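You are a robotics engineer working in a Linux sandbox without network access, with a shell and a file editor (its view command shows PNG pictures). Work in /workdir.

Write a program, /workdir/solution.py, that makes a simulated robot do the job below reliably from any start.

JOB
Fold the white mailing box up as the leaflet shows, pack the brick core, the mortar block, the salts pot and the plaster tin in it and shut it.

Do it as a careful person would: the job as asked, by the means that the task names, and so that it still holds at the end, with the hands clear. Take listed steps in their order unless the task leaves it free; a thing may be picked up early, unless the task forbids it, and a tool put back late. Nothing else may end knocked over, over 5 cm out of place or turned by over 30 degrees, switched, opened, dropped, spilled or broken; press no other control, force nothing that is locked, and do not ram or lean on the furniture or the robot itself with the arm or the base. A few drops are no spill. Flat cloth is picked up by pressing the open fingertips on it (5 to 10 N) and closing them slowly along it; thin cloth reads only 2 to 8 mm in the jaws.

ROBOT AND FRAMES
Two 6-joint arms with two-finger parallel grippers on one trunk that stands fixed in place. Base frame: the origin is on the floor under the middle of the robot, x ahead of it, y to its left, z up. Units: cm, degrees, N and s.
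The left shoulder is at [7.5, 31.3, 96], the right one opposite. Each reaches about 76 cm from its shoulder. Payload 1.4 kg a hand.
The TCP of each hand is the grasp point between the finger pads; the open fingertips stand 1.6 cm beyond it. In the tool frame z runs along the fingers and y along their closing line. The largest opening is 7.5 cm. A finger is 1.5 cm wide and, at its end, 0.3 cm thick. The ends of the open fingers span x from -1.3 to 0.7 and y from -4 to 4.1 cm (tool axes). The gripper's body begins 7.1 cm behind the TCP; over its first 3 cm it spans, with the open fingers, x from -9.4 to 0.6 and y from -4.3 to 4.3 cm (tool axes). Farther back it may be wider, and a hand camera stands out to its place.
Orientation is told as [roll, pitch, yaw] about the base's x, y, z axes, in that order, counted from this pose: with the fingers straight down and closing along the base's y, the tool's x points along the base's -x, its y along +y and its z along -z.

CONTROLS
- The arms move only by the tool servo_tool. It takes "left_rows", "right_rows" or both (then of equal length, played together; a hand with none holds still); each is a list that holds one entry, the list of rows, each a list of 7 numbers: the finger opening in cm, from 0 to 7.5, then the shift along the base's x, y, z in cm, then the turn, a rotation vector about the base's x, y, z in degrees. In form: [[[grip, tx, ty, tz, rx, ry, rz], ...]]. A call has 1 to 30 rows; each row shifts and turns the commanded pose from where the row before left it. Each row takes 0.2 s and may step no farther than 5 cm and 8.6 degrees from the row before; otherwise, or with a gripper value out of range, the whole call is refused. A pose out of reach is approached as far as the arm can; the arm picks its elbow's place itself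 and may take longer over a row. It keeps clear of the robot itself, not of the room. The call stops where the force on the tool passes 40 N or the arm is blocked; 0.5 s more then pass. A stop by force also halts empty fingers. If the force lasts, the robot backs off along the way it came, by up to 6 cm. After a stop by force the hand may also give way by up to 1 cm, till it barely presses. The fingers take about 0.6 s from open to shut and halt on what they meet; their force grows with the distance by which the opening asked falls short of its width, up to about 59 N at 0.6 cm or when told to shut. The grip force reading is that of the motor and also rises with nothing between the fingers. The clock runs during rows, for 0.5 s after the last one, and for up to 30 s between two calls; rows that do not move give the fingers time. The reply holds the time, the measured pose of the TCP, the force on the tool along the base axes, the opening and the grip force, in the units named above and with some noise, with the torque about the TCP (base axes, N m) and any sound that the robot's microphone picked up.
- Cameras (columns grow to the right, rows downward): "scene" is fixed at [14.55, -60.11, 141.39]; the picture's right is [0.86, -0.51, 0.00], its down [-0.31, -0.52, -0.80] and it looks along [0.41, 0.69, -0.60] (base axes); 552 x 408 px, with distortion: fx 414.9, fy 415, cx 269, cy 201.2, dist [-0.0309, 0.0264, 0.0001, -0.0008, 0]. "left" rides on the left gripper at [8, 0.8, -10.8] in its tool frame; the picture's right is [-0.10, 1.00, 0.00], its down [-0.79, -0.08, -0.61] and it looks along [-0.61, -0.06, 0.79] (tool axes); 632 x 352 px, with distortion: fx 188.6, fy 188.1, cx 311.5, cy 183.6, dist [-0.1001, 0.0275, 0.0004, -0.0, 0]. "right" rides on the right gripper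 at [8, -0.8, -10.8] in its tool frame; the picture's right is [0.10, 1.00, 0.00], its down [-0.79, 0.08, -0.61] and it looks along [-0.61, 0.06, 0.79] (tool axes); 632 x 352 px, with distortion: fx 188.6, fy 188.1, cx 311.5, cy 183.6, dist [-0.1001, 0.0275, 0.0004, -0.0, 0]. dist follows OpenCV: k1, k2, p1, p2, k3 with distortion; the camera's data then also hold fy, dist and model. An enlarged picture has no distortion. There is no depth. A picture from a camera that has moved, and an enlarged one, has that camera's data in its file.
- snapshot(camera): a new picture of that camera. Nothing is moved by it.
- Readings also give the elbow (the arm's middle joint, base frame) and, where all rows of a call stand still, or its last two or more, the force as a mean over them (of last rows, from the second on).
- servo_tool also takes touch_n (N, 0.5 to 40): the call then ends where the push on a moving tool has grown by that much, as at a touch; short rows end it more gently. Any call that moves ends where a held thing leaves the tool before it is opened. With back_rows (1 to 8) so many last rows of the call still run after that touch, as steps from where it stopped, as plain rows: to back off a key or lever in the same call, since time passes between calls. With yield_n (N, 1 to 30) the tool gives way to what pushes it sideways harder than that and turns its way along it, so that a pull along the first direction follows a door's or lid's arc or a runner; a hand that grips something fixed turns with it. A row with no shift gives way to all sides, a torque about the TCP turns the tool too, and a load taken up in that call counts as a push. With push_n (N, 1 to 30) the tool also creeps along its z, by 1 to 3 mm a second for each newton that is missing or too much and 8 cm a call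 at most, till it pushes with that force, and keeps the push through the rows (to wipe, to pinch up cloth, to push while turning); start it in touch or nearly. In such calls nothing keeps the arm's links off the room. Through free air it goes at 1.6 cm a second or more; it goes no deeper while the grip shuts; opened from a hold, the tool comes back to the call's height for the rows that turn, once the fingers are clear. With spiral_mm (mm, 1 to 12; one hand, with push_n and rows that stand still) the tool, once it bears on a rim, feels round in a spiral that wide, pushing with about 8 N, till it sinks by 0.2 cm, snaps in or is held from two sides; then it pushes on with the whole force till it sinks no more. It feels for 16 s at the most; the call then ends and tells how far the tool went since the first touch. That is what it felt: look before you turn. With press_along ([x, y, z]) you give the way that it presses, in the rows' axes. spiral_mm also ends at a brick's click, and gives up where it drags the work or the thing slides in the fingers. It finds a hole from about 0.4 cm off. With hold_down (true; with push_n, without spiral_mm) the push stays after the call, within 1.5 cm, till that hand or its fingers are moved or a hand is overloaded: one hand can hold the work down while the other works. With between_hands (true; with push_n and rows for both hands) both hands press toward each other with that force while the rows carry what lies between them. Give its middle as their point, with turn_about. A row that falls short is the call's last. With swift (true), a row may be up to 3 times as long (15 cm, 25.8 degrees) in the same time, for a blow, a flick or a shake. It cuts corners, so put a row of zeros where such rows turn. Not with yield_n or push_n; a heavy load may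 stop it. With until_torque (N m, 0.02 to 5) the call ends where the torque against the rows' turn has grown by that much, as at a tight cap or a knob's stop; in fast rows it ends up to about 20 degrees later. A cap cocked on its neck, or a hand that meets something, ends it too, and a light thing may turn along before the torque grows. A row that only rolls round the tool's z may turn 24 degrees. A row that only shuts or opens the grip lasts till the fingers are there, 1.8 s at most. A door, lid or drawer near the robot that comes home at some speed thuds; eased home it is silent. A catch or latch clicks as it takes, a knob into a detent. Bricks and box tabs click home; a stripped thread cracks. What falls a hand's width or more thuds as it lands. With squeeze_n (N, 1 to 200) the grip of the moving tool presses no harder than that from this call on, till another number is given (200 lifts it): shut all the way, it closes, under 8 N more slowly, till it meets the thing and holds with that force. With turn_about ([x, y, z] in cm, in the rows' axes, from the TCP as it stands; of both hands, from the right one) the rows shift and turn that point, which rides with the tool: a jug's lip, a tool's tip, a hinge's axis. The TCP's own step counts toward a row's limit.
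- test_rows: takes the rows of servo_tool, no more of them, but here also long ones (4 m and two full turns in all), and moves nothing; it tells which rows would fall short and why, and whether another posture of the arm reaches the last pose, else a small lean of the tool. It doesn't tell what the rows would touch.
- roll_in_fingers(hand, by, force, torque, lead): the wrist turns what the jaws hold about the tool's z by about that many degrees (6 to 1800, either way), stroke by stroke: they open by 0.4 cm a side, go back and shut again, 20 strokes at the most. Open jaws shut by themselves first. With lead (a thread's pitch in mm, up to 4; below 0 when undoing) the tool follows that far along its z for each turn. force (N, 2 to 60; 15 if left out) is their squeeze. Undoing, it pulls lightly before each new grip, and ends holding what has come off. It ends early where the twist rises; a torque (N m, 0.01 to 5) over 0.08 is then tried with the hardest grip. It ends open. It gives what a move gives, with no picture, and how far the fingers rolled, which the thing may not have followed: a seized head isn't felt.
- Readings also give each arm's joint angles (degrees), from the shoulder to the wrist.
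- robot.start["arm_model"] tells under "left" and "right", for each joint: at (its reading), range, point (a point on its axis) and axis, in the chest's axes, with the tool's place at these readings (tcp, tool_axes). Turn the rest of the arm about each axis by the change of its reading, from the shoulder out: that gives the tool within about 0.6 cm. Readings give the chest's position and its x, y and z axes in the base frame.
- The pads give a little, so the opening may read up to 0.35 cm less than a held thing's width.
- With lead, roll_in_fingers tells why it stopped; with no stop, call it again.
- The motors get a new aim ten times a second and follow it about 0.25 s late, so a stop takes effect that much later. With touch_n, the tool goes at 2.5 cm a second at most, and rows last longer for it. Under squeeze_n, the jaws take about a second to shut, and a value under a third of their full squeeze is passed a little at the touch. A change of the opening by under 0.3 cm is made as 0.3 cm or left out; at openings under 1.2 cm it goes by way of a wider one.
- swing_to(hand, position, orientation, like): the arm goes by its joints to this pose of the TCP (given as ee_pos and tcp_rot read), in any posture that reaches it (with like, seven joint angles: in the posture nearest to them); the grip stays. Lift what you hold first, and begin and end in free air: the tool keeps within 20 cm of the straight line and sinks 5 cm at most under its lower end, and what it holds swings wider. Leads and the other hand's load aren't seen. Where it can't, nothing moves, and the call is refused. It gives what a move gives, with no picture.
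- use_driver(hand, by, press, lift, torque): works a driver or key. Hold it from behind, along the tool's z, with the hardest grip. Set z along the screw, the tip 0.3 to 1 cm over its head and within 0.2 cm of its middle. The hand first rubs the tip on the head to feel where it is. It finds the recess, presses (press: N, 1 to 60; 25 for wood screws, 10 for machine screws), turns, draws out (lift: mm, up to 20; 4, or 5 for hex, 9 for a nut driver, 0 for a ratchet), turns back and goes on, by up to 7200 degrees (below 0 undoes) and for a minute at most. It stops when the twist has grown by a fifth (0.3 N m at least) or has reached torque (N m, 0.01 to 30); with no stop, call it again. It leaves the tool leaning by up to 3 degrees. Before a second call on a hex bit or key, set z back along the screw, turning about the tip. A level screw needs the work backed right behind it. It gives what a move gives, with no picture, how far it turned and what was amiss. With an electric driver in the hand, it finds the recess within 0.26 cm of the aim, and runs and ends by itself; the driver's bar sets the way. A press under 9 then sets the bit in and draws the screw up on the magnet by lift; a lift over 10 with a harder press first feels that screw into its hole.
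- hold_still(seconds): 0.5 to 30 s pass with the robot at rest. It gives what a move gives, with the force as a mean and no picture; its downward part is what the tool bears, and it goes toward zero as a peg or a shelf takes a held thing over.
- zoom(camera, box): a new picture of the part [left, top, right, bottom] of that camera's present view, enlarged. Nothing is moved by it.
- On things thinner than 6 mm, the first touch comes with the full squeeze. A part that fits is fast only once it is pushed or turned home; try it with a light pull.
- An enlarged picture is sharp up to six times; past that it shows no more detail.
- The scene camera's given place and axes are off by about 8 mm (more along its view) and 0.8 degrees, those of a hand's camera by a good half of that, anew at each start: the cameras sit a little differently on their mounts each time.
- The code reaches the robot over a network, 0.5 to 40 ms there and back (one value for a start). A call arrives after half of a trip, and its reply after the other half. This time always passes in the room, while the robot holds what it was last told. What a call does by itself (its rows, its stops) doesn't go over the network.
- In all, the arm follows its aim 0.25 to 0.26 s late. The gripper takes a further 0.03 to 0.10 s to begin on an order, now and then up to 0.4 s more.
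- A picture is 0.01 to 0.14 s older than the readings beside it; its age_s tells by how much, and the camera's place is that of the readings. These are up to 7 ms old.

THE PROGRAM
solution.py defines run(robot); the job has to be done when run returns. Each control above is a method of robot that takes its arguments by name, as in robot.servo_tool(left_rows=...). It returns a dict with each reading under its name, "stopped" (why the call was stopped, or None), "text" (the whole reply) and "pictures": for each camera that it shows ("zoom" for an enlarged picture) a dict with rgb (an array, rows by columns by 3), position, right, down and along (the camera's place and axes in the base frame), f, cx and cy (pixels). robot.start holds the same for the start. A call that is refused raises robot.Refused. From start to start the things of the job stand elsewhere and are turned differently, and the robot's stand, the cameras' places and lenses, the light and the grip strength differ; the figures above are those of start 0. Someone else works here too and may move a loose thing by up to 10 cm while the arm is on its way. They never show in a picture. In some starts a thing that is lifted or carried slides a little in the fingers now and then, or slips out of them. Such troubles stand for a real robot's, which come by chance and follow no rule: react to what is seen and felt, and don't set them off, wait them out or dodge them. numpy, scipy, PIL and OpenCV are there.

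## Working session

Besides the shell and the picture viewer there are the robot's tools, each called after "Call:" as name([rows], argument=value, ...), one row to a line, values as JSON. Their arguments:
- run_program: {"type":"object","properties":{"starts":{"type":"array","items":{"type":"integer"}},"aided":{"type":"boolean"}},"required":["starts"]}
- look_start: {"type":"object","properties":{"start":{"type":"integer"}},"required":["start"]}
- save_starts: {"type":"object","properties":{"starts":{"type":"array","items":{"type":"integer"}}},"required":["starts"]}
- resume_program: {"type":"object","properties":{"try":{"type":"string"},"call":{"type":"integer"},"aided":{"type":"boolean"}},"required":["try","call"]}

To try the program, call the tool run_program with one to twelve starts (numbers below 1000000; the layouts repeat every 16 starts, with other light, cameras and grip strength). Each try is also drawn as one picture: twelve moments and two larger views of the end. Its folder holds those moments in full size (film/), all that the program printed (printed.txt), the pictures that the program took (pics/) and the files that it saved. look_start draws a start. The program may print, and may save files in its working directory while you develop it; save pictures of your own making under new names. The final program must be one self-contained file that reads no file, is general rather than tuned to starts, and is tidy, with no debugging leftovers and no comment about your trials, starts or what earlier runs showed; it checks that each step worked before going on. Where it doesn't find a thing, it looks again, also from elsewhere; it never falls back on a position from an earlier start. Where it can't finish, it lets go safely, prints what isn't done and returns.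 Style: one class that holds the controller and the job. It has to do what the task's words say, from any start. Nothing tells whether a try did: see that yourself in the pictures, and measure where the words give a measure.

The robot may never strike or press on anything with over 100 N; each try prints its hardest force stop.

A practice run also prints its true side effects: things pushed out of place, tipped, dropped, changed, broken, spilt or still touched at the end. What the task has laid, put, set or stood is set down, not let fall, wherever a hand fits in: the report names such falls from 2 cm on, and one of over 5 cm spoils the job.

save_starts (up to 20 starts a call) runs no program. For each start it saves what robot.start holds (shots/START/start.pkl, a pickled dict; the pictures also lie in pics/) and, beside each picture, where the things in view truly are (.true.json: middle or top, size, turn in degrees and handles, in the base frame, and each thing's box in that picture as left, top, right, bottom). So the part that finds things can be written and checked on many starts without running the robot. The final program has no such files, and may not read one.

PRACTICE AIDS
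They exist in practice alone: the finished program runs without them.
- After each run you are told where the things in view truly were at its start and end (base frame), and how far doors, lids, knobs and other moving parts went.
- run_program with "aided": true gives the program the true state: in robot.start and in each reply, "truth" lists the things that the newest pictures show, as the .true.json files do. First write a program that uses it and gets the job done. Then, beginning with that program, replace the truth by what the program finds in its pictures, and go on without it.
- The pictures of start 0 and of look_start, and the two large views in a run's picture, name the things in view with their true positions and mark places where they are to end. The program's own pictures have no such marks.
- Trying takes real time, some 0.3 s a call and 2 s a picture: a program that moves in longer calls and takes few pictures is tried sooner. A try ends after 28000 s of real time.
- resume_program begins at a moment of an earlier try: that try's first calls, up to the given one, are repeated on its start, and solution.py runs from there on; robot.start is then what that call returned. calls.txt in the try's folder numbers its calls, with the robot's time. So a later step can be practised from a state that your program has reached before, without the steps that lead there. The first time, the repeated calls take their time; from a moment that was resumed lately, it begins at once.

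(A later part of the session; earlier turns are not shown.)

```bash
cd /workdir && cat src/d_ways.py
```

```text
    # ------------------------------------------------------------ families of hand paths

    def angle(self, name):
        return self.box[CREASE[name]]

    def on_card(self, name, u, v, box=None):
        R, origin = box_frames(self.box if box is None else box)
        return origin[NAMES.index(name)] + apply(R[NAMES.index(name)], vec(u, v, HALF))

    def hinge(self, name, box=None):
        """A crease's middle, its direction, and the panel's outward and inner directions at any angle."""
        box = (self.box if box is None else box).copy()
        box[CREASE[name]] = 0
        R, origin = (part[NAMES.index(name)] for part in box_frames(box))
        out, up = R @ (*PANELS[name].outward, 0), R[:, 2]
        return (origin + R @ (*PANELS[name].hinge, 0), np.cross(up, out),
                lambda a: times(cos(a), out) + times(sin(a), up),
                lambda a: times(cos(a), up) - times(sin(a), out))

    def pressing(self, us, vs, force, brace=(0, 0)):
        """Press the box's floor down on the table with the open fingertips, braced against a push along it."""
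        def build(a):
            R = turn(UP, a["heading"]) @ DOWN @ turn(Y, a["lean"])
            p = self.on_card("base", a["u"], a["v"]) - TIP * R[..., 2] + times(0.65 * np.abs(R[..., 2, 0]), UP)
            back = unit(2 * UP - R[..., 2])
            ways = [Way(p + 7.5 * back, R, 6.0), Way(p + 0.8 * back, R, 6.0, step=2, touch=("base",)),
                    Way(p, R, 6.0, times(a["effort"], push), step=0.6, touch=("base",))]
            return ways, (a["lean"] / 70) ** 2 + 8 * (1 - a["effort"])

        push = turn(UP, self.box[5]) @ (*brace, -force)
        return build, dict(u=us, v=vs, heading=(-180, 180), lean=(-45, 28), effort=(0.8, 1))

    def chain(self, name):
        """The widths of the panels from a wall's crease to its free edge, and their slopes against the first."""
        if name == "front":
            return np.array([5.48, 0.63, 5.32]), np.cumsum([0, self.angle("top"), self.angle("inner")])
        return np.array([5.47]), np.zeros(1)

    def prying(self, name, places, angle, press, lift, follow=0.6):
        """Lift a wall off the table by the friction of one fingertip against its edge."""
        def build(a):
            middle, along, out, inner = self.hinge(name)
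            spans = self.chain(name)[0]

            def way(t, beyond=0.0, rise=0.0, lifting=0.0, share=0.0, **more):
                slopes = t + min(0.6 * t, 12) * np.arange(len(spans))
                last = slopes[-1]
                aim = 84 + follow * last
                facing = axes(np.cross(inner(aim), -out(aim)), inner(aim), -out(aim)) @ turn(Y, a["slant"])
                p = middle + times(a["place"], along) + spans @ out(slopes) + beyond * out(last)
                p = p + times(0.65 * np.abs(sin(a["slant"])) - HALF + 0.03 + rise, inner(last))
                chord = atan(spans @ sin(slopes), spans @ cos(slopes))
                return Way(p - apply(facing, (0, -2, TIP)), facing @ turn(UP, 180 * (a["flip"] > 0)), 4,
                           lifting * inner(chord) - share * press * out(chord), **more)

            ways = [way(0, 0.6, 5), way(0, 0.6, 0.7, step=2), way(0, 0.6, 0, -5, step=0.3),
                    way(0, 0.6, 0, -5, 0.6), way(0, 0, 0, -3, 1, step=0.25)]
            ways += [way(t, 0, 0, min(t / 15, 1) * lift, np.interp(t, (25, 45), (1, 0.7)), step=0.8,
                         box=self.folded(**{name: t}), touch=NAMES) for t in np.linspace(0, angle, 7)[1:]]
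            ways += [ways[-1]._replace(p=ways[-1].p + 1.0 * out(angle), force=NONE)]
            ways += [ways[-1]._replace(p=ways[-1].p + 2 * out(angle) + 3 * UP, step=2)]
            return ways, (a["slant"] / 35) ** 2 + (a["place"] / 12) ** 2

        return build, dict(place=places, slant=(-35, 35), flip=(-1, 1))

    def pushing(self, name, places, angle, moment, deep=2.0, last_depth=2.0):
        """Fold a raised wall on: the shut fingers lift its edge and then slide down behind it."""
        def build(a):
            middle, along, out, inner = self.hinge(name)
            first, (spans, bends) = self.angle(name), self.chain(name)
            radius, ahead = length(spans @ out(bends)), atan(spans @ sin(bends), spans @ cos(bends))
            twist = turn(Y, a["slant"]) @ turn(UP, a["spin"])
            flat = np.abs(cos(a["spin"]))
            ways = []
            plain = min(angle, 135)
            for t in [*np.linspace(first, plain, 3 + int((plain - first) / 10)), *np.arange(angle, plain, -4)[::-1]]:
                chord, slope = t + ahead, t + bends[-1]
                aim = 90 - a["lean"] + a["follow"] * (t - first) / (angle - first)
                R = axes(np.cross(inner(aim), -out(aim)), inner(aim), -out(aim)) @ twist
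                steep = aim + 10 * flat - slope
                lowest = 0.65 * np.abs(R[..., 2, 0]) + 0.3 * np.abs(R[..., 2, 1])
                room = np.clip(radius * sin(min(first + ahead, 60)) - 0.5, 0.6, deep)
                depth = np.interp(steep, (-5, 25), (last_depth, room))
                depth = np.minimum(depth, radius * sin(min(chord, 60)) - 0.1 - lowest)
                touching = np.maximum(aim, slope)
                proud = 0.65 * np.abs(dot(R[..., 0], inner(touching))) + 0.3 * np.abs(dot(R[..., 1], inner(touching)))
                tip = middle + times(a["place"], along) + radius * out(chord) - times(depth, out(touching))
                tip = tip - times(HALF + proud + 0.12 * depth * flat * (steep > 5), inner(touching))
                bite = np.tan(np.radians(np.clip(steep - 25, 0, 60)))
                lever = radius - depth * (steep < 0)
                force = times(moment * np.interp(t, (45, 90, 135, 150), (1, 0.72, 0.72, 2.4)) / lever,
                              inner(chord) - times(bite + np.interp(t, (55, 85, 135, 152), (0, 0.15, 0.25, 0.2)), out(chord)))
                riding = {n: -3 * max(t - 136, 0) for n in NAMES if "ear" in n and PANELS[n].parent == name and t > 135}
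                ways.append(Way(tip - TIP * R[..., 2], R, 0, force, step=0.7, box=self.folded(**{name: t}, **riding),
                                touch=(name, "top", "inner")[:len(spans)], loose=times(steep < 5, out(slope))))
            clear = ways[0]._replace(p=ways[0].p + 1.0 * out(0), force=NONE, step=2)
            ways = [clear._replace(p=clear.p + 5 * UP, touch=()), clear, ways[0]._replace(force=NONE)] + ways
            sprung = max(0.55 * angle, first)
            back = min(ways[3:], key=lambda way: abs(way.box[CREASE[name]] - sprung))
            ways.append(back._replace(p=back.p - 0.7 * inner(sprung) + 0.7 * UP, force=NONE, step=1))
            ways.append(ways[-1]._replace(p=ways[-1].p + 5 * UP, step=2.5))
            heel = dot(apply(R, (-0.7, 0, -0.7)), inner(angle))
            return ways, ((a["slant"] / 70) ** 2 + ((a["lean"] - 25) / 45) ** 2 + ((aim - 100) / 70) ** 2
                          + ((a["place"] - np.mean(places)) / 15) ** 2 + (angle > 120) * unease(-8 * (heel + 0.35)))

        return build, dict(place=places, slant=(-45, 45), spin=(-10, 190), lean=(-10, 35), follow=(-20, 50))

    def gripping(self, name, us, vs, headings, stages, force=NONE, wide=4.0, spare=()):
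        """Pinch a panel and take it through these states of the box. The heading is the fingers' on the flat card."""
        def build(a):
            boxes = stages()
            z = vec(cos(a["heading"]), sin(a["heading"]), 0)
            y = times(np.sign(a["flip"] + 1e-9), UP)
            grasp, at = axes(np.cross(y, z), y, z), vec(a["u"], a["v"], 0) - TIP * z

            def way(box, gap, back=0.0, **more):
                R, origin = (part[NAMES.index(name)] for part in box_frames(box))
                return Way(origin + apply(R, at - back * z), R @ grasp, gap, box=box, touch=(name,) + spare, **more)

            ways = [way(boxes[0], wide, 6.5), way(boxes[0], wide, step=1.5), way(boxes[0], 0, step=1)]
            ways += [way(box, 0, force=force, step=1.5) for box in boxes[1:]]
            ways += [way(boxes[-1], 0), way(boxes[-1], 2.5, step=1), way(boxes[-1], 2.5, 6.5, step=2)]
            return ways, ((a["heading"] - np.mean(headings)) / 70) ** 2 + ((a["u"] - np.mean(us)) / 10) ** 2

        return build, dict(u=us, v=vs, heading=headings, flip=(-1, 1))

    def handling(self, stages, force=NONE):
        """Take the tray through these states by its double wall."""
        return self.gripping("front", (-5, 5), (-10.2, -10.2), (55, 125), stages, force, spare=("top", "inner"))

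    def towing(self, side, stages):
        """Take the box through these states by a side wall."""
        s = PANELS[side].outward[0]
        return self.gripping(side, (13.2 * s, 13.2 * s), (-4, 4), (55 + 90 * s, 125 + 90 * s), stages)

    def clamping(self):
        """Hold the tray down by its double wall."""
        build, ranges = self.handling(lambda: [self.box] * 2, -8 * UP)

        def hold(a):
            ways, dislike = build(a)
            return ways[:4], dislike

        return hold, ranges

    def tipped(self, crease, angle):
        """States of the box as a crease is bent by tipping the tray up about it and setting it down again."""
        def state(by, bent):
            box = self.folded(**{crease: max(by, bent)})
            box[3] -= by * PANELS[crease].outward[1]
            box[:3] += self.hinge(crease)[0] - self.hinge(crease, box)[0]
            return box

        return ([state(t, self.angle(crease)) for t in np.linspace(0, angle, 9)]
                + [state(t, 0.55 * angle) for t in np.linspace(angle, 0, 5)[1:]])

    def bowing(self, side):
        """Tip the tray forward by the front end of a side wall."""
        s = PANELS[side].outward[0]
        return self.gripping(side, sorted((12.0 * s, 12.4 * s)), (-5.5, -4), sorted((90 + 75 * s, 90 + 135 * s)),
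                             lambda: self.tipped("front", 56), -11 * UP)

    def earing(self, ear):
        s = PANELS[PANELS[ear].parent].outward[0]
        return self.gripping(ear, sorted((12.4 * s, 12.8 * s)), (-11, -9.5), (55 + 90 * s, 125 + 90 * s),
                             lambda: self.tipped("front", 45), -10 * UP)

    def winging(self, name, back, angle=157):
        """Roll a wing over on to the lid, which is held at this slope."""
        def stages():
            first = max(self.angle(name), 25)
            boxes = [self.folded(**{name: first})]
            boxes += [self.folded(back=back, lid=0, flap=min(0, 120 - t), **{name: t})
                      for t in [*np.linspace(first, angle, 6), 120, 94]]
            return boxes + [self.folded(back=35, lid=0, **{name: 94})]

        s = PANELS[name].outward[0]
        return self.gripping(name, sorted((13.1 * s, 13.6 * s)), (23.4, 23.9), (-125 - 15 * s, -55 - 15 * s), stages,
                             wide=6.5, spare=("flap", "lid"))

    def flapping(self, back, angle=113):
        """Bend the flap only so far that it will still press against the front wall from inside."""
        def stages():
            first, last = self.box, self.folded(back=back, lid=0, flap=angle)
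            return [first + t * (last - first) for t in np.linspace(0, 1, 7)] + [
                self.folded(back=b, lid=0, flap=t) for b, t in ((back, 85), (40, 69), (30, 67))]

        return self.gripping("flap", (-6, 6), (30, 30.4), (-145, -35), stages)

    def carrying(self, name, spot):
        """Take a sample from where it is and set it down on this spot of the box's floor."""
        place, heading = self.places[name], self.headings.get(name)

        def build(a):
            askew = 0 * a["heading"] if heading is None else (a["heading"] - heading + 45) % 90 - 45
            wide = SIZES[name][0] * (cos(askew) + np.abs(sin(askew))) + 1.4
            R = turn(UP, a["heading"]) @ DOWN @ turn(Y, a["lean"])
            turned = turn(UP, a["turn"]) @ R
            take = np.append(place[:2], TABLE + 2.0) + 0 * R[..., 2]
            at = vec(spot[0] + a["u"], spot[1] + a["v"])
            put = self.on_card("base", at[..., 0], at[..., 1]) + 2.0 * UP
            ways = [Way(take + 4 * UP - 3 * R[..., 2], R, OPEN), Way(take, R, OPEN, step=1.5, touch=(name,)),
                    Way(take, R, 0, touch=(name,)), Way(take + 3 * UP, R, 0, step=1.5, touch=(name,))]
            ways = [way._replace(fixed=True) for way in ways]
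            ways += [Way(put + 7 * UP, turned, 0), Way(put + 1 * UP, turned, wide, step=1.5),
                     Way(put, turned, wide, -3 * UP, step=0.5), Way(put + 8 * UP, turned, wide, step=2)]
            return ways, ((a["lean"] / 50) ** 2 + (a["turn"] / 300) ** 2 + (askew / 15) ** 2 + (a["u"] ** 2 + a["v"] ** 2) / 4
                          + sum(unease(3 * (length(at - other) - 5.2)) for other in self.packed.values()))

        return build, dict(heading=(-180, 180), lean=(-50, 35), turn=(-150, 150), u=(-0.6, 0.6), v=(-0.4, 0.8))

    def seating(self):
        """Pinch the double wall and rock inwards, which shears the inner wall down into its slots."""
        def build(a):
            middle, along, out, inner = self.hinge("front")
            tip = middle + times(a["place"], along) + 3.7 * out(90) + 0.3 * inner(90)

            def way(aim, gap, rise=0.0, **more):
                R = axes(np.cross(inner(aim), -out(aim)), inner(aim), -out(aim)) @ turn(Y, a["slant"])
                return Way(tip + rise * UP - TIP * R[..., 2], R @ turn(UP, 180 * (a["flip"] > 0)), gap,
                           touch=("front", "top", "inner"), **more)

            ways = [way(90, 3.5, 6), way(90, 1.6, step=1), way(90, 0, step=0.5)]
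            ways += [way(aim, 0, force=-10 * UP, step=0.5) for aim in (90, 105, 120)]
            return ways + [way(110, 3.5, step=1), way(110, 3.5, 6)], (a["slant"] / 30) ** 2 + (a["place"] / 6) ** 2

        return build, dict(place=(-4, 4), slant=(-25, 25), flip=(-1, 1))

    def poking(self, name, angle):
        """Swing an ear in with the shut fingers, low down, so that its wall is hardly pushed."""
        def build(a):
            middle, along, out, inner = self.hinge(name)
            first = self.box[CREASE[name]]
            along = along * np.sign(along[2])
            finger = BALLS[FROM_TIP < 4.3, 1:4] - (0, 0, TIP)
            ways, dislike = [], (a["about x"] ** 2 + a["about y"] ** 2) / 60 ** 2
            for t in np.linspace(first, angle, 10):
                heading = a["heading"] + a["follow"] * (t - first) * np.cross(out(0), inner(0))[2]
                R = turn(vec(a["about x"], a["about y"], 0)) @ turn(UP, heading) @ DOWN
                facing = unit(inner(t) * (1, 1, 0))
                proud = dot(apply(R[..., None, :, :], finger), facing) + RADIUS[FROM_TIP < 4.3]
                shank, proud = proud.max(-1), proud[..., finger[:, 2] > -1.2].max(-1)
                dislike = dislike + np.maximum(shank - 1.1, 0) / 4 + (t < 55) * np.maximum(shank - proud - 0.1, 0)
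                p = middle - np.interp(t, (50, 90), (1.85, 1.3)) * along + 4.4 * out(t) - times(proud + HALF, facing)
                ways.append(Way(p - TIP * R[..., 2], R, 0, np.interp(t, (30, 90), (1.7, 1.1)) * facing, step=0.9,
                                box=self.folded(**{name: t}), touch=(name,)))
            clear = ways[0]._replace(p=ways[0].p - (1.4 + 4 * length(along[:2])) * unit(inner(first) * (1, 1, 0)),
                                     force=NONE, step=2, touch=())
            ways = [clear._replace(p=clear.p + 5.5 * UP), clear] + ways
            back = min(ways[2:], key=lambda way: abs(way.box[CREASE[name]] - 0.6 * angle))
            ways.append(back._replace(p=back.p - 1.2 * inner(0.6 * angle), force=NONE, step=1))
            ways.append(ways[-1]._replace(p=ways[-1].p + 5.5 * UP, step=2.5))
            return ways, dislike

        return build, {"about x": (-35, 35), "about y": (-35, 35), "heading": (-180, 180), "follow": (0, 0.8)}

    def rolling(self):
        """Tip the inner wall over with one finger and squeeze it home against the other, right down at the floor."""
        def build(a):
            middle, along, out, inner = self.hinge("front")
            first, bent = self.angle("front"), self.angle("top") + self.angle("inner")
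            foot = middle + times(a["place"], along)

            def way(tip, finger, aim, gap, force, front, top, t):
                facing = axes(np.cross(inner(aim), -out(aim)), inner(aim), -out(aim)) @ turn(Y, a["slant"])
                return Way(tip - apply(facing, (0, finger * gap / 2, TIP)), facing @ turn(UP, 180 * (a["flip"] > 0)), gap, force,
                           step=0.6, box=self.folded(front=front, top=top, inner=t - top), touch=("front", "top", "inner"))

            # A wall that already overhangs the ears is first stood up from behind, or it would drag them along.
            overhangs = bent > 80
            if overhangs:
                ways = [way(foot + 3.9 * out(front) - 0.25 * inner(front), -1, aim, gap, force * inner(front), front,
                            self.angle("top"), bent)
                        for front, aim, gap, force in ((first, 57, OPEN, 0.5), (first / 2 + 44, 60, OPEN, 2), (89, 65, 6.2, 3.5))]
                clear = ways[0]._replace(p=ways[0].p - 0.7 * inner(first), force=NONE, step=2)
                hover, stages = clear.p + 6 * out(first), [(89, bent + 4, 3)]
            else:
                ways, stages = [], [(first, bent, 0.5), (first / 2 + 43, bent + 2, 1)]
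            stages += [stage for stage in ((92, 8, 2), (94, 25, 3.3), (93, 45, 3.5), (91, 65, 3.5), (88, 80, 4), (85, 88, 4.5),
                                           (85, 100, 5.5), (87, 112, 6), (88, 122, 6), (89, 132, 6), (90, 145, 6), (90, 157, 6),
                                           (90, 180, 6)) if stage[1] > bent + 5]
            for front, t, force in stages:
                top = min(0.8 * t, 85)
                crest = foot + 5.48 * out(front) + 0.63 * out(front + top)
                reach = np.interp(t, (112, 145, 157, 180), (3.8, 5.2, 5.3, 4.9))
                tip = crest + reach * out(front + t) - (HALF + 0.3 * max(cos(t), 0)) * inner(front + t)
                slack = np.interp(t, (120, 160), (0.3 if overhangs else 1.0, 0))
                ways.append(way(tip + times(0.65 * np.abs(sin(a["slant"])) * sin(min(t, 90)), UP), 1,
                                90 - np.interp(t, (0, 90, 120, 150), (1, 0.7, 0.6, 0)) * a["lean"],
                                0.9 + reach * sin(t) + slack if overhangs or t > 115 else OPEN,
                                force * inner(min(front + t + 20 * (t > 75), 197)), front, top, t))
            if not overhangs:
                clear = ways[0]._replace(p=ways[0].p + 2.5 * out(0), force=NONE, step=2)
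                hover = clear.p + 4 * UP
            ways = [clear._replace(p=hover, touch=()), clear] + ways
            ways.append(ways[-1]._replace(gap=3.0, force=NONE))
            ways.append(ways[-1]._replace(p=ways[-1].p + 8 * UP, step=2))
            return ways, (a["slant"] / 40) ** 2 + ((a["lean"] - 25) / 40) ** 2 + (a["place"] / 10) ** 2

        return build, dict(place=(-5, 5), slant=(-35, 35), flip=(-1, 1), lean=(10, 35))

    def shutting_stages(self):
        """States of the box as the lid is swept over (9), the flap tucked in (8) and the lid pressed home (3)."""
        first, flap = self.angle("back") + self.angle("lid"), self.angle("flap")
        stages = [(t, flap) for t in (*np.linspace(first, max(first, 90), 5), *np.linspace(max(first, 90), 150, 5)[1:])]
        stages += [(150, flap)] * 3 + [(150, flap + 15), (149, 100), (150, 116), (159, 114), (167, 110)]
        stages += [(170, 96), (176, 92), (181, 90)]
        return [self.folded(back=max(min(t, 90) - self.angle("lid") * (t < 90), self.angle("back")),
                            lid=max(t - 90, self.angle("lid")), flap=folded) for t, folded in stages]

    def closing(self):
        """Sweep the lid over with one finger and press it home, while the other finger backs the box."""
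        def build(a):
            boxes = self.shutting_stages()
            along, out, inner = self.hinge("back")[1:]
            first = self.angle("back") + self.angle("lid")
            start = np.clip((19.8 * sin(min(first, 60)) - 1) / 0.85, 1, 5)
            ways = []
            for i, box in enumerate(boxes):
                t = box[CREASE["back"]] + box[CREASE["lid"]]
                depth = np.interp(t, (first, first + 25), (0, -0.8)) + start + np.interp(t, (90, 135), (0, 9.6 - start))
                aim = np.interp(t, (30, 70), (1, 0)) * (38 - a["lean"]) + np.interp(i, (6, 8, 9, 10, 14, 19), (52, 74, 74, 52, 52, 64))
                facing = axes(np.cross(inner(aim), -out(aim)), inner(aim), -out(aim)) @ turn(Y, a["slant"])
                touching = np.maximum(t, aim + 11)
                tip = self.on_card("lid", a["place"], 27.46, box) - HALF * inner(t) - times(depth, out(touching))
                proud = 0.65 * np.abs(sin(a["slant"])) * sin(touching - aim) + 0.3 * np.abs(cos(touching - aim))
                tip = tip - times(HALF + proud, inner(touching))
                behind = (self.on_card("back", 0, 12, box) - tip) @ out(0) + 0.35 + 0.4 * np.abs(sin(a["slant"]))
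                gap = 0 if i < 9 else OPEN if i < 11 else behind / sin(aim)
                ways.append(Way(tip - apply(facing, vec(0, gap / 2, TIP)), facing @ turn(UP, 180 * (a["flip"] > 0)), gap,
                                np.interp(t, (90, 135, 152, 168, 181), (1.2, 2, 2, 3.5, 9)) * inner(t), step=1,
                                box=box, touch=("lid", "flap", "back", "back ear+", "back ear-")))
            clear = ways[0]._replace(p=ways[0].p + 1.5 * out(0), force=NONE, step=2)
            ways = [clear._replace(p=clear.p - 7 * clear.R[..., 2]), clear, ways[0]._replace(force=NONE)] + ways
            ways.append(ways[-1]._replace(p=ways[-1].p + 1 * UP + 0.7 * out(0), force=NONE, step=0.25))
            ways.append(ways[-1]._replace(p=ways[-1].p + 6 * UP + 5 * out(0), step=2))
            return ways, (a["slant"] / 40) ** 2 + ((a["lean"] - 45) / 30) ** 2 + (a["place"] / 5) ** 2

        return build, dict(place=(-4, 4), slant=(-30, 30), flip=(-1, 1), lean=(35, 55))

    def tucking(self):
        """Keep the box from sliding while its lid is swept over, then push the flap in behind the front wall."""
        def build(a):
            boxes = self.shutting_stages()
            middle, along, out, inner = self.hinge("front")
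            aim = a["aim"]
            R = axes(np.cross(inner(aim), -out(aim)), inner(aim), -out(aim)) @ turn(Y, a["slant"])
            R = R @ turn(UP, 180 * (a["flip"] > 0))

            def against(point, normal, box, room=0.0, force=NONE, **more):
                proud = np.abs(normal @ R) @ (0.65, 0.3, 0)
                return Way(point + times(2 * HALF + proud + room, normal) - TIP * R[..., 2], R, 0, force,
                           box=box, touch=("front", "inner", "top", "flap"), **more)

            def on_flap(box, *more):
                normal = -box_frames(box)[0][NAMES.index("flap")][:, 2]
                return against(self.on_card("flap", a["place"], 31.1, box), normal, box, *more, step=0.6)

            wall = self.on_card("front", a["place"], -9.7)
            ways = [against(wall + 6 * UP, out(0), None, 2), against(wall, out(0), None, 1.5, step=2)]
            ways += [against(wall, out(0), box, step=0.4) for box in boxes[:1] + boxes[:9]]
            ways += [against(wall + 4 * UP, out(0), boxes[9], 3.5, step=2), on_flap(boxes[10], 1.5), on_flap(boxes[11])]
            ways += [on_flap(box, 0, -force * out(0)) for box, force in zip(boxes[12:17], (1.5, 2.5, 3, 3, 2.5))]
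            ways += [against(wall + 6 * UP, out(0), box, room, step=1) for box, room in zip(boxes[17:], (1, 3, 3))]
            ways += [ways[-1], ways[-1]._replace(p=ways[-1].p + 3 * UP, step=2)]
            return ways, (a["place"] / 4) ** 2 + (a["slant"] / 60) ** 2 + ((aim - 48) / 30) ** 2

        return build, dict(place=(-3, 3), aim=(35, 60), slant=(-40, 40), flip=(-1, 1))
```

```bash
cd /workdir && cat src/e_job.py
```

```text
    # ------------------------------------------------------------ carrying them out

    def note(self, *a):
        pass

    def park(self, hand):
        self.travel(hand, Way(MOUNT[hand] * (1, 1.3, 1) + (22, 0, 4), DOWN, self.now[hand].gap))

    def let_go(self):
        for hand in HANDS:
            ways, self.retreat[hand] = self.retreat[hand], []
            if ways:
                self.follow({hand: ways})

    def approach(self, hand, ways):
        """Go to the first of these ways, with the other hand clear of all of them."""
        other = OTHER[hand]
        idle = [self.now[other]._replace(box=way.box, touch=()) for way in ways]
        if not self.retreat[other] and (self.judge(other, idle, 1)[0] > 1.5 or self.crowding(
                self.judge(hand, ways, 1)[1], self.present_balls(other)).max() > 0.5):
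            self.park(other)
        self.travel(hand, ways[0])

    @staticmethod
    def ways(plan, hand):
        return plan.roles[hand][0](plan.settings[hand])[0]

    def best_plan(self, works, help=None, may_slide=False):
        plans = [self.choose({hand: work, **({OTHER[hand]: help} if help else {})}, may_slide)
                 for work in works for hand in HANDS]
        return min(plans, key=lambda plan: plan.cost)

    def arrange(self, works, help=None, may_slide=True):
        """Plan a step. Where it is awkward, first slide the box to a better place."""
        plan = self.best_plan(works, help)
        self.note("plan", plan)
        if may_slide and plan.cost > 4.5 and self.handles():
            elsewhere = self.best_plan(works, help, True)
            self.note("else", elsewhere)
            if elsewhere.cost < plan.cost - 1.5:
                self.slide(*elsewhere.slide.values())
                plan = self.choose(elsewhere.roles, like=elsewhere)
                self.note("then", plan)
        if plan.cost > 15:
            raise Setback("the hands can't get there")
        self.tried.append({(hand, name): value for hand, each in plan.settings.items() for name, value in each.items()})
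        return plan

    def team_up(self, works, hold=None, may_slide=True):
        """Have one hand hold the box, if need be, and the other wait over its work. Gives that hand and its ways."""
        plan = self.arrange(works, hold, may_slide)
        hand = next(iter(plan.roles))
        if hold:
            holder = OTHER[hand]
            self.approach(holder, self.ways(plan, holder))
            self.look((holder,))
            ways = self.ways(plan, holder)
            force = ways[-1].force
            self.follow({holder: ways[1:-1] + [ways[-1]._replace(force=0.6 * force)]})
            spare = FIRM - length(np.array(self.reading[holder + "_wrist_force"]))
            self.follow({holder: [ways[-1]._replace(force=force * min(1, 0.6 + spare / length(force)))]})
            self.note("holds", length(force), length(np.array(self.reading[holder + "_wrist_force"])))
            self.retreat[holder] = [ways[1]._replace(step=0.2 if ways[1].gap > 5 else 1), ways[0]]
            self.doubt(0.2, 0.5)
        self.approach(hand, self.ways(plan, hand))
        self.look()
        return hand, self.ways(plan, hand)

    def touch_on(self, hand, ways):
        """All ways begin with a hover, a place close by the work and the first touch."""
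        self.follow({hand: ways[1:2]})
        self.settle(hand)
        self.follow({hand: ways[2:3]})

    def leave(self, hand, ways, dwell=0):
        """A crease that is held for a while springs back less."""
        if dwell:
            self.reading = self.robot.hold_still(seconds=dwell)
        self.follow({hand: ways})
        self.let_go()

    def play(self, hand, ways, *stops, dwell=0):
        """Follow the ways in a few goes."""
        self.touch_on(hand, ways)
        for a, b in zip((3,) + stops, stops + (-2,)):
            self.follow({hand: ways[a:b]})
        self.leave(hand, ways[-2:], dwell)

    def pry(self, hand, ways):
        """Press a fingertip against an edge till it pushes just as meant, then lift without a pause."""
        self.touch_on(hand, ways)
        self.follow({hand: ways[3:4]})
        extra = NONE
        for _ in range(3):
            self.follow({hand: [self.bearable(hand, ways[4]._replace(force=ways[4].force + extra))]})
            wrong = (self.felt(hand) - ways[4].force) * (1, 1, 0)
            if length(wrong) < 0.6:
                break
            extra = np.clip(extra - wrong, -2.5, 2.5)
        self.follow({hand: [way._replace(force=way.force + extra) for way in ways[5:-2]]})
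        self.leave(hand, ways[-2:], 8)

    def bend(self, hand, ways, dwell=0):
        """Follow the ways as hard as it takes."""
        self.touch_on(hand, ways)
        self.push_on({hand: ways[3:-2]})
        self.leave(hand, ways[-2:], dwell)

    def twist(self, hand, ways, peak, dwell):
        """Follow the ways of a pinch, with a pause at one of them."""
        self.touch_on(hand, ways)
        self.held[hand] = "card"
        for way in ways[3:peak + 1]:
            self.follow({hand: [way]})
        if dwell:
            self.reading = self.robot.hold_still(seconds=dwell)
        if ways[peak + 1:-2]:
            self.follow({hand: ways[peak + 1:-2]})
        self.held[hand] = None
        self.leave(hand, ways[-2:])

    def push_on(self, paths):
        """Play the ways one by one, pushing harder where the fingertips fall behind."""
        extra = {hand: NONE for hand in paths}
        stages = [dict(zip(paths, ways)) for ways in zip(*paths.values())]
        for stage in stages:
            for _ in range(3):
                self.follow({hand: [self.bearable(hand, way._replace(force=way.force + extra[hand]))]
                             for hand, way in stage.items()})
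                worst = 0
                for hand, way in stage.items():
                    short = -self.miss(hand)
                    short -= way.loose * np.clip(dot(short, way.loose), -0.3, 0.8)
                    more = 0.85 * extra[hand] + np.clip(short, -1.5, 1.5) * (1.0, 1.0, 3.0)
                    extra[hand] = more * min(1, 1 / (length(more / (5, 5, 14)) + 1e-9))
                    worst = max(worst, length(short * (1, 1, 1.5)))
                if worst < (0.45 if stage is stages[-1] else 0.8):
                    break
            if worst > 2.7 or max(length(np.array(self.reading[hand + "_wrist_force"])) for hand in paths) > FIRM:
                for hand in paths:
                    self.withdraw(hand)
                raise Setback("the card didn't move as it should")

    def withdraw(self, hand):
        """Stop pushing and draw the fingers back."""
        p, R = self.true_pose(hand)
        gap = self.reading[hand + "_finger_gap"]
        gap = min(gap + 2.5, OPEN) if gap > 0.15 else 0.0
        self.follow({hand: [Way(p, R, gap, step=1), Way(p + 7 * unit(UP - R[:, 2]), R, gap, step=1.5)]})

    # ------------------------------------------------------------ the steps

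    def calibrate(self):
        """Look at the flat card with each hand from varied postures."""
        for hand in HANDS:
            seen = []

            def build(a):
                R = turn(vec(a["about x"], a["about y"], 0)) @ turn(UP, a["heading"]) @ DOWN
                p = vec(self.box[0] + a["x"], self.box[1] + a["y"] * np.sign(MOUNT[hand][1]), TABLE + a["z"])
                at, axis = self.camera_mount[hand]
                facing = dot(apply(R, axis[:, 2]), unit(self.on_card("base", 0, 4) - p - apply(R, at)))
                wrist = arm_joints(hand, p, R)[..., 3:] / (25, 25, 60)
                alike = sum(np.exp(-dot(wrist - old, wrist - old) / 2) for old in seen)
                return [Way(p, R, 0.0)], alike + 3 * (1 - facing)

            ranges = {"x": (-12, 6), "y": (-5, 16), "z": (8, 16), "about x": (-35, 35), "about y": (-35, 35),
                      "heading": (-180, 180)}
            ways = []
            for _ in range(6):
                ways += self.ways(self.choose({hand: (build, ranges)}, count=120), hand)
                seen.append(arm_joints(hand, *ways[-1][:2])[3:] / (25, 25, 60))
            for i in np.argsort([wrist[2] for wrist in seen]):
                self.approach(hand, [ways[i]])
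                self.look((hand,))
            self.park(hand)

    def survey(self):
        for hand in HANDS:
            self.park(hand)
        self.find_card()
        self.nearest = self.box[0] - 8
        self.calibrate()
        self.find_things()

    def handles(self, stages=None):
        """The ways in which the box can be taken hold of as it is now."""
        if self.clicks >= 2:
            return [self.handling(stages)]
        return [self.towing(side, stages) for side in ("side+", "side-") if self.angle(side) > 55]

    def slide(self, x, y, angle):
        """Shift and turn the box on the table."""
        pose = [0, 1, 5]
        goal = self.box[pose] + (x, y, angle)

        def stages():
            boxes = np.tile(self.box, (5, 1))
            boxes[:, pose] = np.linspace(self.box[pose], goal, 5)
            return list(boxes)

        self.twist(*self.team_up(self.handles(stages), may_slide=False), 6, 0)
        self.box[pose] = goal
        self.doubt(1.5, 4)
        self.check()

    def raise_side(self, side):
        s = PANELS[side].outward[0]
        us = sorted((s, -5.5 * s))
        if self.angle(side) < 13:
            work = self.prying(side, (-4, 4), 50, 9.3, 4.5)
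            self.pry(*self.team_up([work], self.pressing(us, (-3.5, 3.5), 25, (2.5 * s, 0))))
            self.check(**{side: 24})
        if self.angle(side) >= 13:
            work = self.pushing(side, (-5, 5), 151, 18, 2.0, 1.3)
            self.bend(*self.team_up([work], self.pressing(us, (-3.5, 3.5), 24)), dwell=12)
            self.check(**{side: 88}, **{ear: -22 for ear in NAMES if PANELS[ear].parent == side})

    def fold_ear(self, ear):
        self.bend(*self.team_up([self.poking(ear, 152)], self.pressing((-6, 6), (-6, 6), 15)), dwell=12)
        self.check(**{ear: 88, PANELS[ear].parent: 87})

    def square_side(self, side):
        hold = self.pressing((-6, 6), (-5, 5), 15)
        self.play(*self.team_up([self.pushing(side, (-5, 5), 95, 18)], hold))
        self.check(**{side: 88})

    def raise_front(self, front):
        if self.angle(front) < 12:
            works = [self.bowing(side) for side in ("side+", "side-")]
            if len(self.tried) % 2:
                works = [self.earing(ear) for ear in ("front ear+", "front ear-")]
            self.twist(*self.team_up(works), 10, 10)
            self.check(front=24)
        if self.angle(front) >= 9:
            work = self.pushing(front, (-2, 2), 100, 26, 4.5, 4.5)
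            self.bend(*self.team_up([work], self.pressing((-3, 3), (0, 4), 19)), dwell=10)
            self.check(front=52, top=self.angle("top") + 5, inner=3)

    def rock(self, hand):
        """Rock the fingers that pinch the double wall inwards, which shears the inner wall down into its slots."""
        pinch = self.now[hand]._replace(force=-9 * UP, step=0.5)
        pivot = pinch.p + 0.5 * UP

        def rocked(angle):
            R = turn(self.hinge("front")[1], -angle)
            return pinch._replace(p=pivot + R @ (pinch.p - pivot), R=R @ pinch.R)

        most = min((10, 17, 24), key=lambda angle: self.judge(hand, [rocked(angle)], 1)[0][0] - angle / 10)
        if self.crowding(self.judge(hand, [rocked(most)], 1)[1], self.present_balls(OTHER[hand])).max() > 0.5:
            self.park(OTHER[hand])
        for angle, squeeze in ((0, 14), (most / 2, 14), (most, 14), (most, 28), (most, 200)):
            if self.clicks < 2:
                self.follow({hand: [rocked(angle)] * 2}, squeeze_n=squeeze)
                self.note("rock", angle, squeeze, self.reading[hand + "_finger_gap"], self.reading[hand + "_grip_force"])

    def roll_front(self):
        if self.angle("top") + self.angle("inner") < 150:
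            hand, ways = self.team_up([self.rolling()], self.pressing((-3, 3), (2, 5), 19))
            self.touch_on(hand, ways)
            self.push_on({hand: ways[3:-3]})
            for _ in range(4):
                self.follow({hand: [ways[-3]._replace(gap=1.9), ways[-3]._replace(gap=0)]})
                self.reading = self.robot.hold_still(seconds=1)
                self.note("gap", self.reading[hand + "_finger_gap"], self.reading[hand + "_grip_force"])
                if self.reading[hand + "_finger_gap"] < 0.95:
                    break
            else:
                self.withdraw(hand)
                raise Setback("the inner wall doesn't close")
            self.let_go()
            self.rock(hand)
            self.follow({hand: [self.now[hand]._replace(force=NONE, gap=1.5, step=0.3)]}, squeeze_n=200)
            self.follow({hand: ways[-2:]})
            self.check(front=90, top=90 if self.clicks >= 2 else 75, inner=90 if self.clicks >= 2 else 105)
        if self.angle("top") + self.angle("inner") >= 150 and self.clicks < 2:
            self.play(*self.team_up([self.seating()]))
            self.check(front=90, top=90, inner=90)

    def raise_back(self, back):
        self.twist(*self.team_up([self.handling(lambda: self.tipped(back, 75), -2 * UP)]), 10, 10)
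        self.check(back=31, lid=0)

    def fold_wing(self, wing):
        works = [self.winging(wing, back) for back in (35, 55)]
        self.twist(*self.team_up(works, self.pressing((-6, 6), (-4.5, -1), 15)), 8, 12)
        self.check(**{wing: 92, "back": 32, "lid": 0, "flap": 0})

    def fold_flap(self, flap):
        self.twist(*self.team_up([self.flapping(back) for back in (20, 32)], self.clamping()), 8, 10)
        self.check(flap=67, back=25, lid=0)

    def pick_up(self, name):
        """Go over a sample till it is seen to be where it was thought, and take it."""
        for _ in range(4):
            if name not in self.places:
                self.find_things()
            free = [spot for spot in SPOTS if all(length(spot - other) > 3 for other in self.packed.values())]
            plan = self.arrange([self.carrying(name, spot) for spot in free])
            hand, planned = next(iter(plan.roles)), self.places[name]
            self.approach(hand, self.ways(plan, hand))
            self.find_things()
            if length(self.places[name] - planned) < 2:
                break
        else:
            raise Setback("the %s keeps moving" % name)
        middle = self.ways(plan, hand)[6].p
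        spot = min(free, key=lambda spot: length(self.on_card("base", *spot) - middle))
        self.load = self.choose({hand: self.carrying(name, spot)}, like=plan)
        ways = self.ways(self.load, hand)
        self.travel(hand, ways[0])
        self.settle(hand, 0.25)
        self.follow({hand: ways[1:2]})
        self.settle(hand, 0.25)
        self.follow({hand: ways[2:3]}, squeeze_n=15)
        del self.places[name]
        if abs(self.reading[hand + "_finger_gap"] - SIZES[name][0]) > 1:
            self.follow({hand: ways[1::-1]}, squeeze_n=200)
            raise Setback("the %s isn't in the fingers as it should be" % name)
        self.held[hand] = name
        self.follow({hand: ways[3:4]})

    def pack(self, name):
        if name not in self.held.values():
            self.pick_up(name)
        hand = next(iter(self.load.roles))
        self.travel(hand, self.ways(self.load, hand)[4])
        self.doubt(0.5, 2)
        self.look()
        ways = self.ways(self.load, hand)
        self.follow({hand: [way._replace(gap=0) for way in ways[4:7]]})
        still_held, self.held[hand] = self.holds(hand), None
        self.follow({hand: [ways[6]._replace(force=NONE, step=1)]}, squeeze_n=200)
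        self.follow({hand: ways[7:]})
        if still_held:
            self.packed[name] = (turn(UP, -self.box[5]) @ (ways[6].p - self.box[:3]))[:2]
        self.check()

    def shut(self):
        plan = self.arrange([self.closing()], self.tucking())
        hand, other = plan.roles
        self.approach(other, self.ways(plan, other))
        self.travel(hand, self.ways(plan, hand)[0])
        self.look()
        ways = {each: self.ways(plan, each) for each in HANDS}
        for each in (other, hand):
            self.touch_on(each, ways[each])
        self.push_on({hand: ways[hand][3:12]})
        self.follow({hand: ways[hand][12:15]})
        self.follow({other: ways[other][12:14]})
        self.settle(other)
        self.push_on({each: ways[each][14:-2] for each in HANDS})
        self.leave(hand, ways[hand][-2:], 8)
        self.leave(other, ways[other][-2:])
        self.check(lid=93, back=88, flap=86)

    # ------------------------------------------------------------ the job

    def persist(self, step, *arguments, done, enough=None, tries=10):
        """Repeat a step, each time in another way, till it has worked. From the third try on, less is enough."""
        self.elbow_room, self.tried = 0.0, []
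        for attempt in range(tries + 1):
            if done() or (attempt >= 2 and enough and enough()):
                return
            if attempt < tries:
                self.shunned = list(self.tried)
                try:
                    self.note("try", step.__name__, *arguments)
                    step(*arguments)
                except Setback as setback:
                    self.note("setback", setback)
                    self.let_go()
                    self.check()
        raise Unfinished(" ".join([step.__name__.replace("_", " "), *arguments]))

    def fold(self, step, name, good, enough):
        self.persist(step, name, done=lambda: self.angle(name) >= good, enough=lambda: self.angle(name) >= enough)

    def by_ease(self, kind):
        """The panels of a kind that are still to be folded, the handiest first."""
        return sorted((name for name in NAMES if kind in name),
                      key=lambda name: (self.angle(name) > 60, abs(self.hinge(name)[0][0] - 37)))

    def steps(self):
        S = [self.survey]
        S += [lambda i=i: self.fold(self.raise_side, self.by_ease("side")[0], 80, 70) for i in range(2)]
        S += [lambda n=n: self.fold(self.fold_ear, n, 80, 70) for n in NAMES if "ear" in n]
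        S += [lambda n=n: self.fold(self.square_side, n, 83, 70) for n in ("side+", "side-")]
        S += [lambda: self.fold(self.raise_front, "front", 40, 30)]
        S += [lambda: self.persist(self.roll_front, done=lambda: self.clicks >= 2)]
        S += [lambda: self.fold(self.raise_back, "back", 22, 15)]
        S += [lambda n=n: self.fold(self.fold_wing, n, 86, 82) for n in ("wing+", "wing-")]
        S += [lambda: self.fold(self.fold_flap, "flap", 58, 50)]
        S += [lambda n=n: self.persist(self.pack, n, done=lambda: n in self.packed) for n in SIZES]
        S += [lambda: self.persist(self.shut, done=lambda: self.angle("back") + self.angle("lid") > 170, tries=2)]
        S += [lambda: [self.park(hand) for hand in HANDS]]
        return S


def run(robot):
    job = BoxPacker(robot)
    for step in job.steps():
        step()
```

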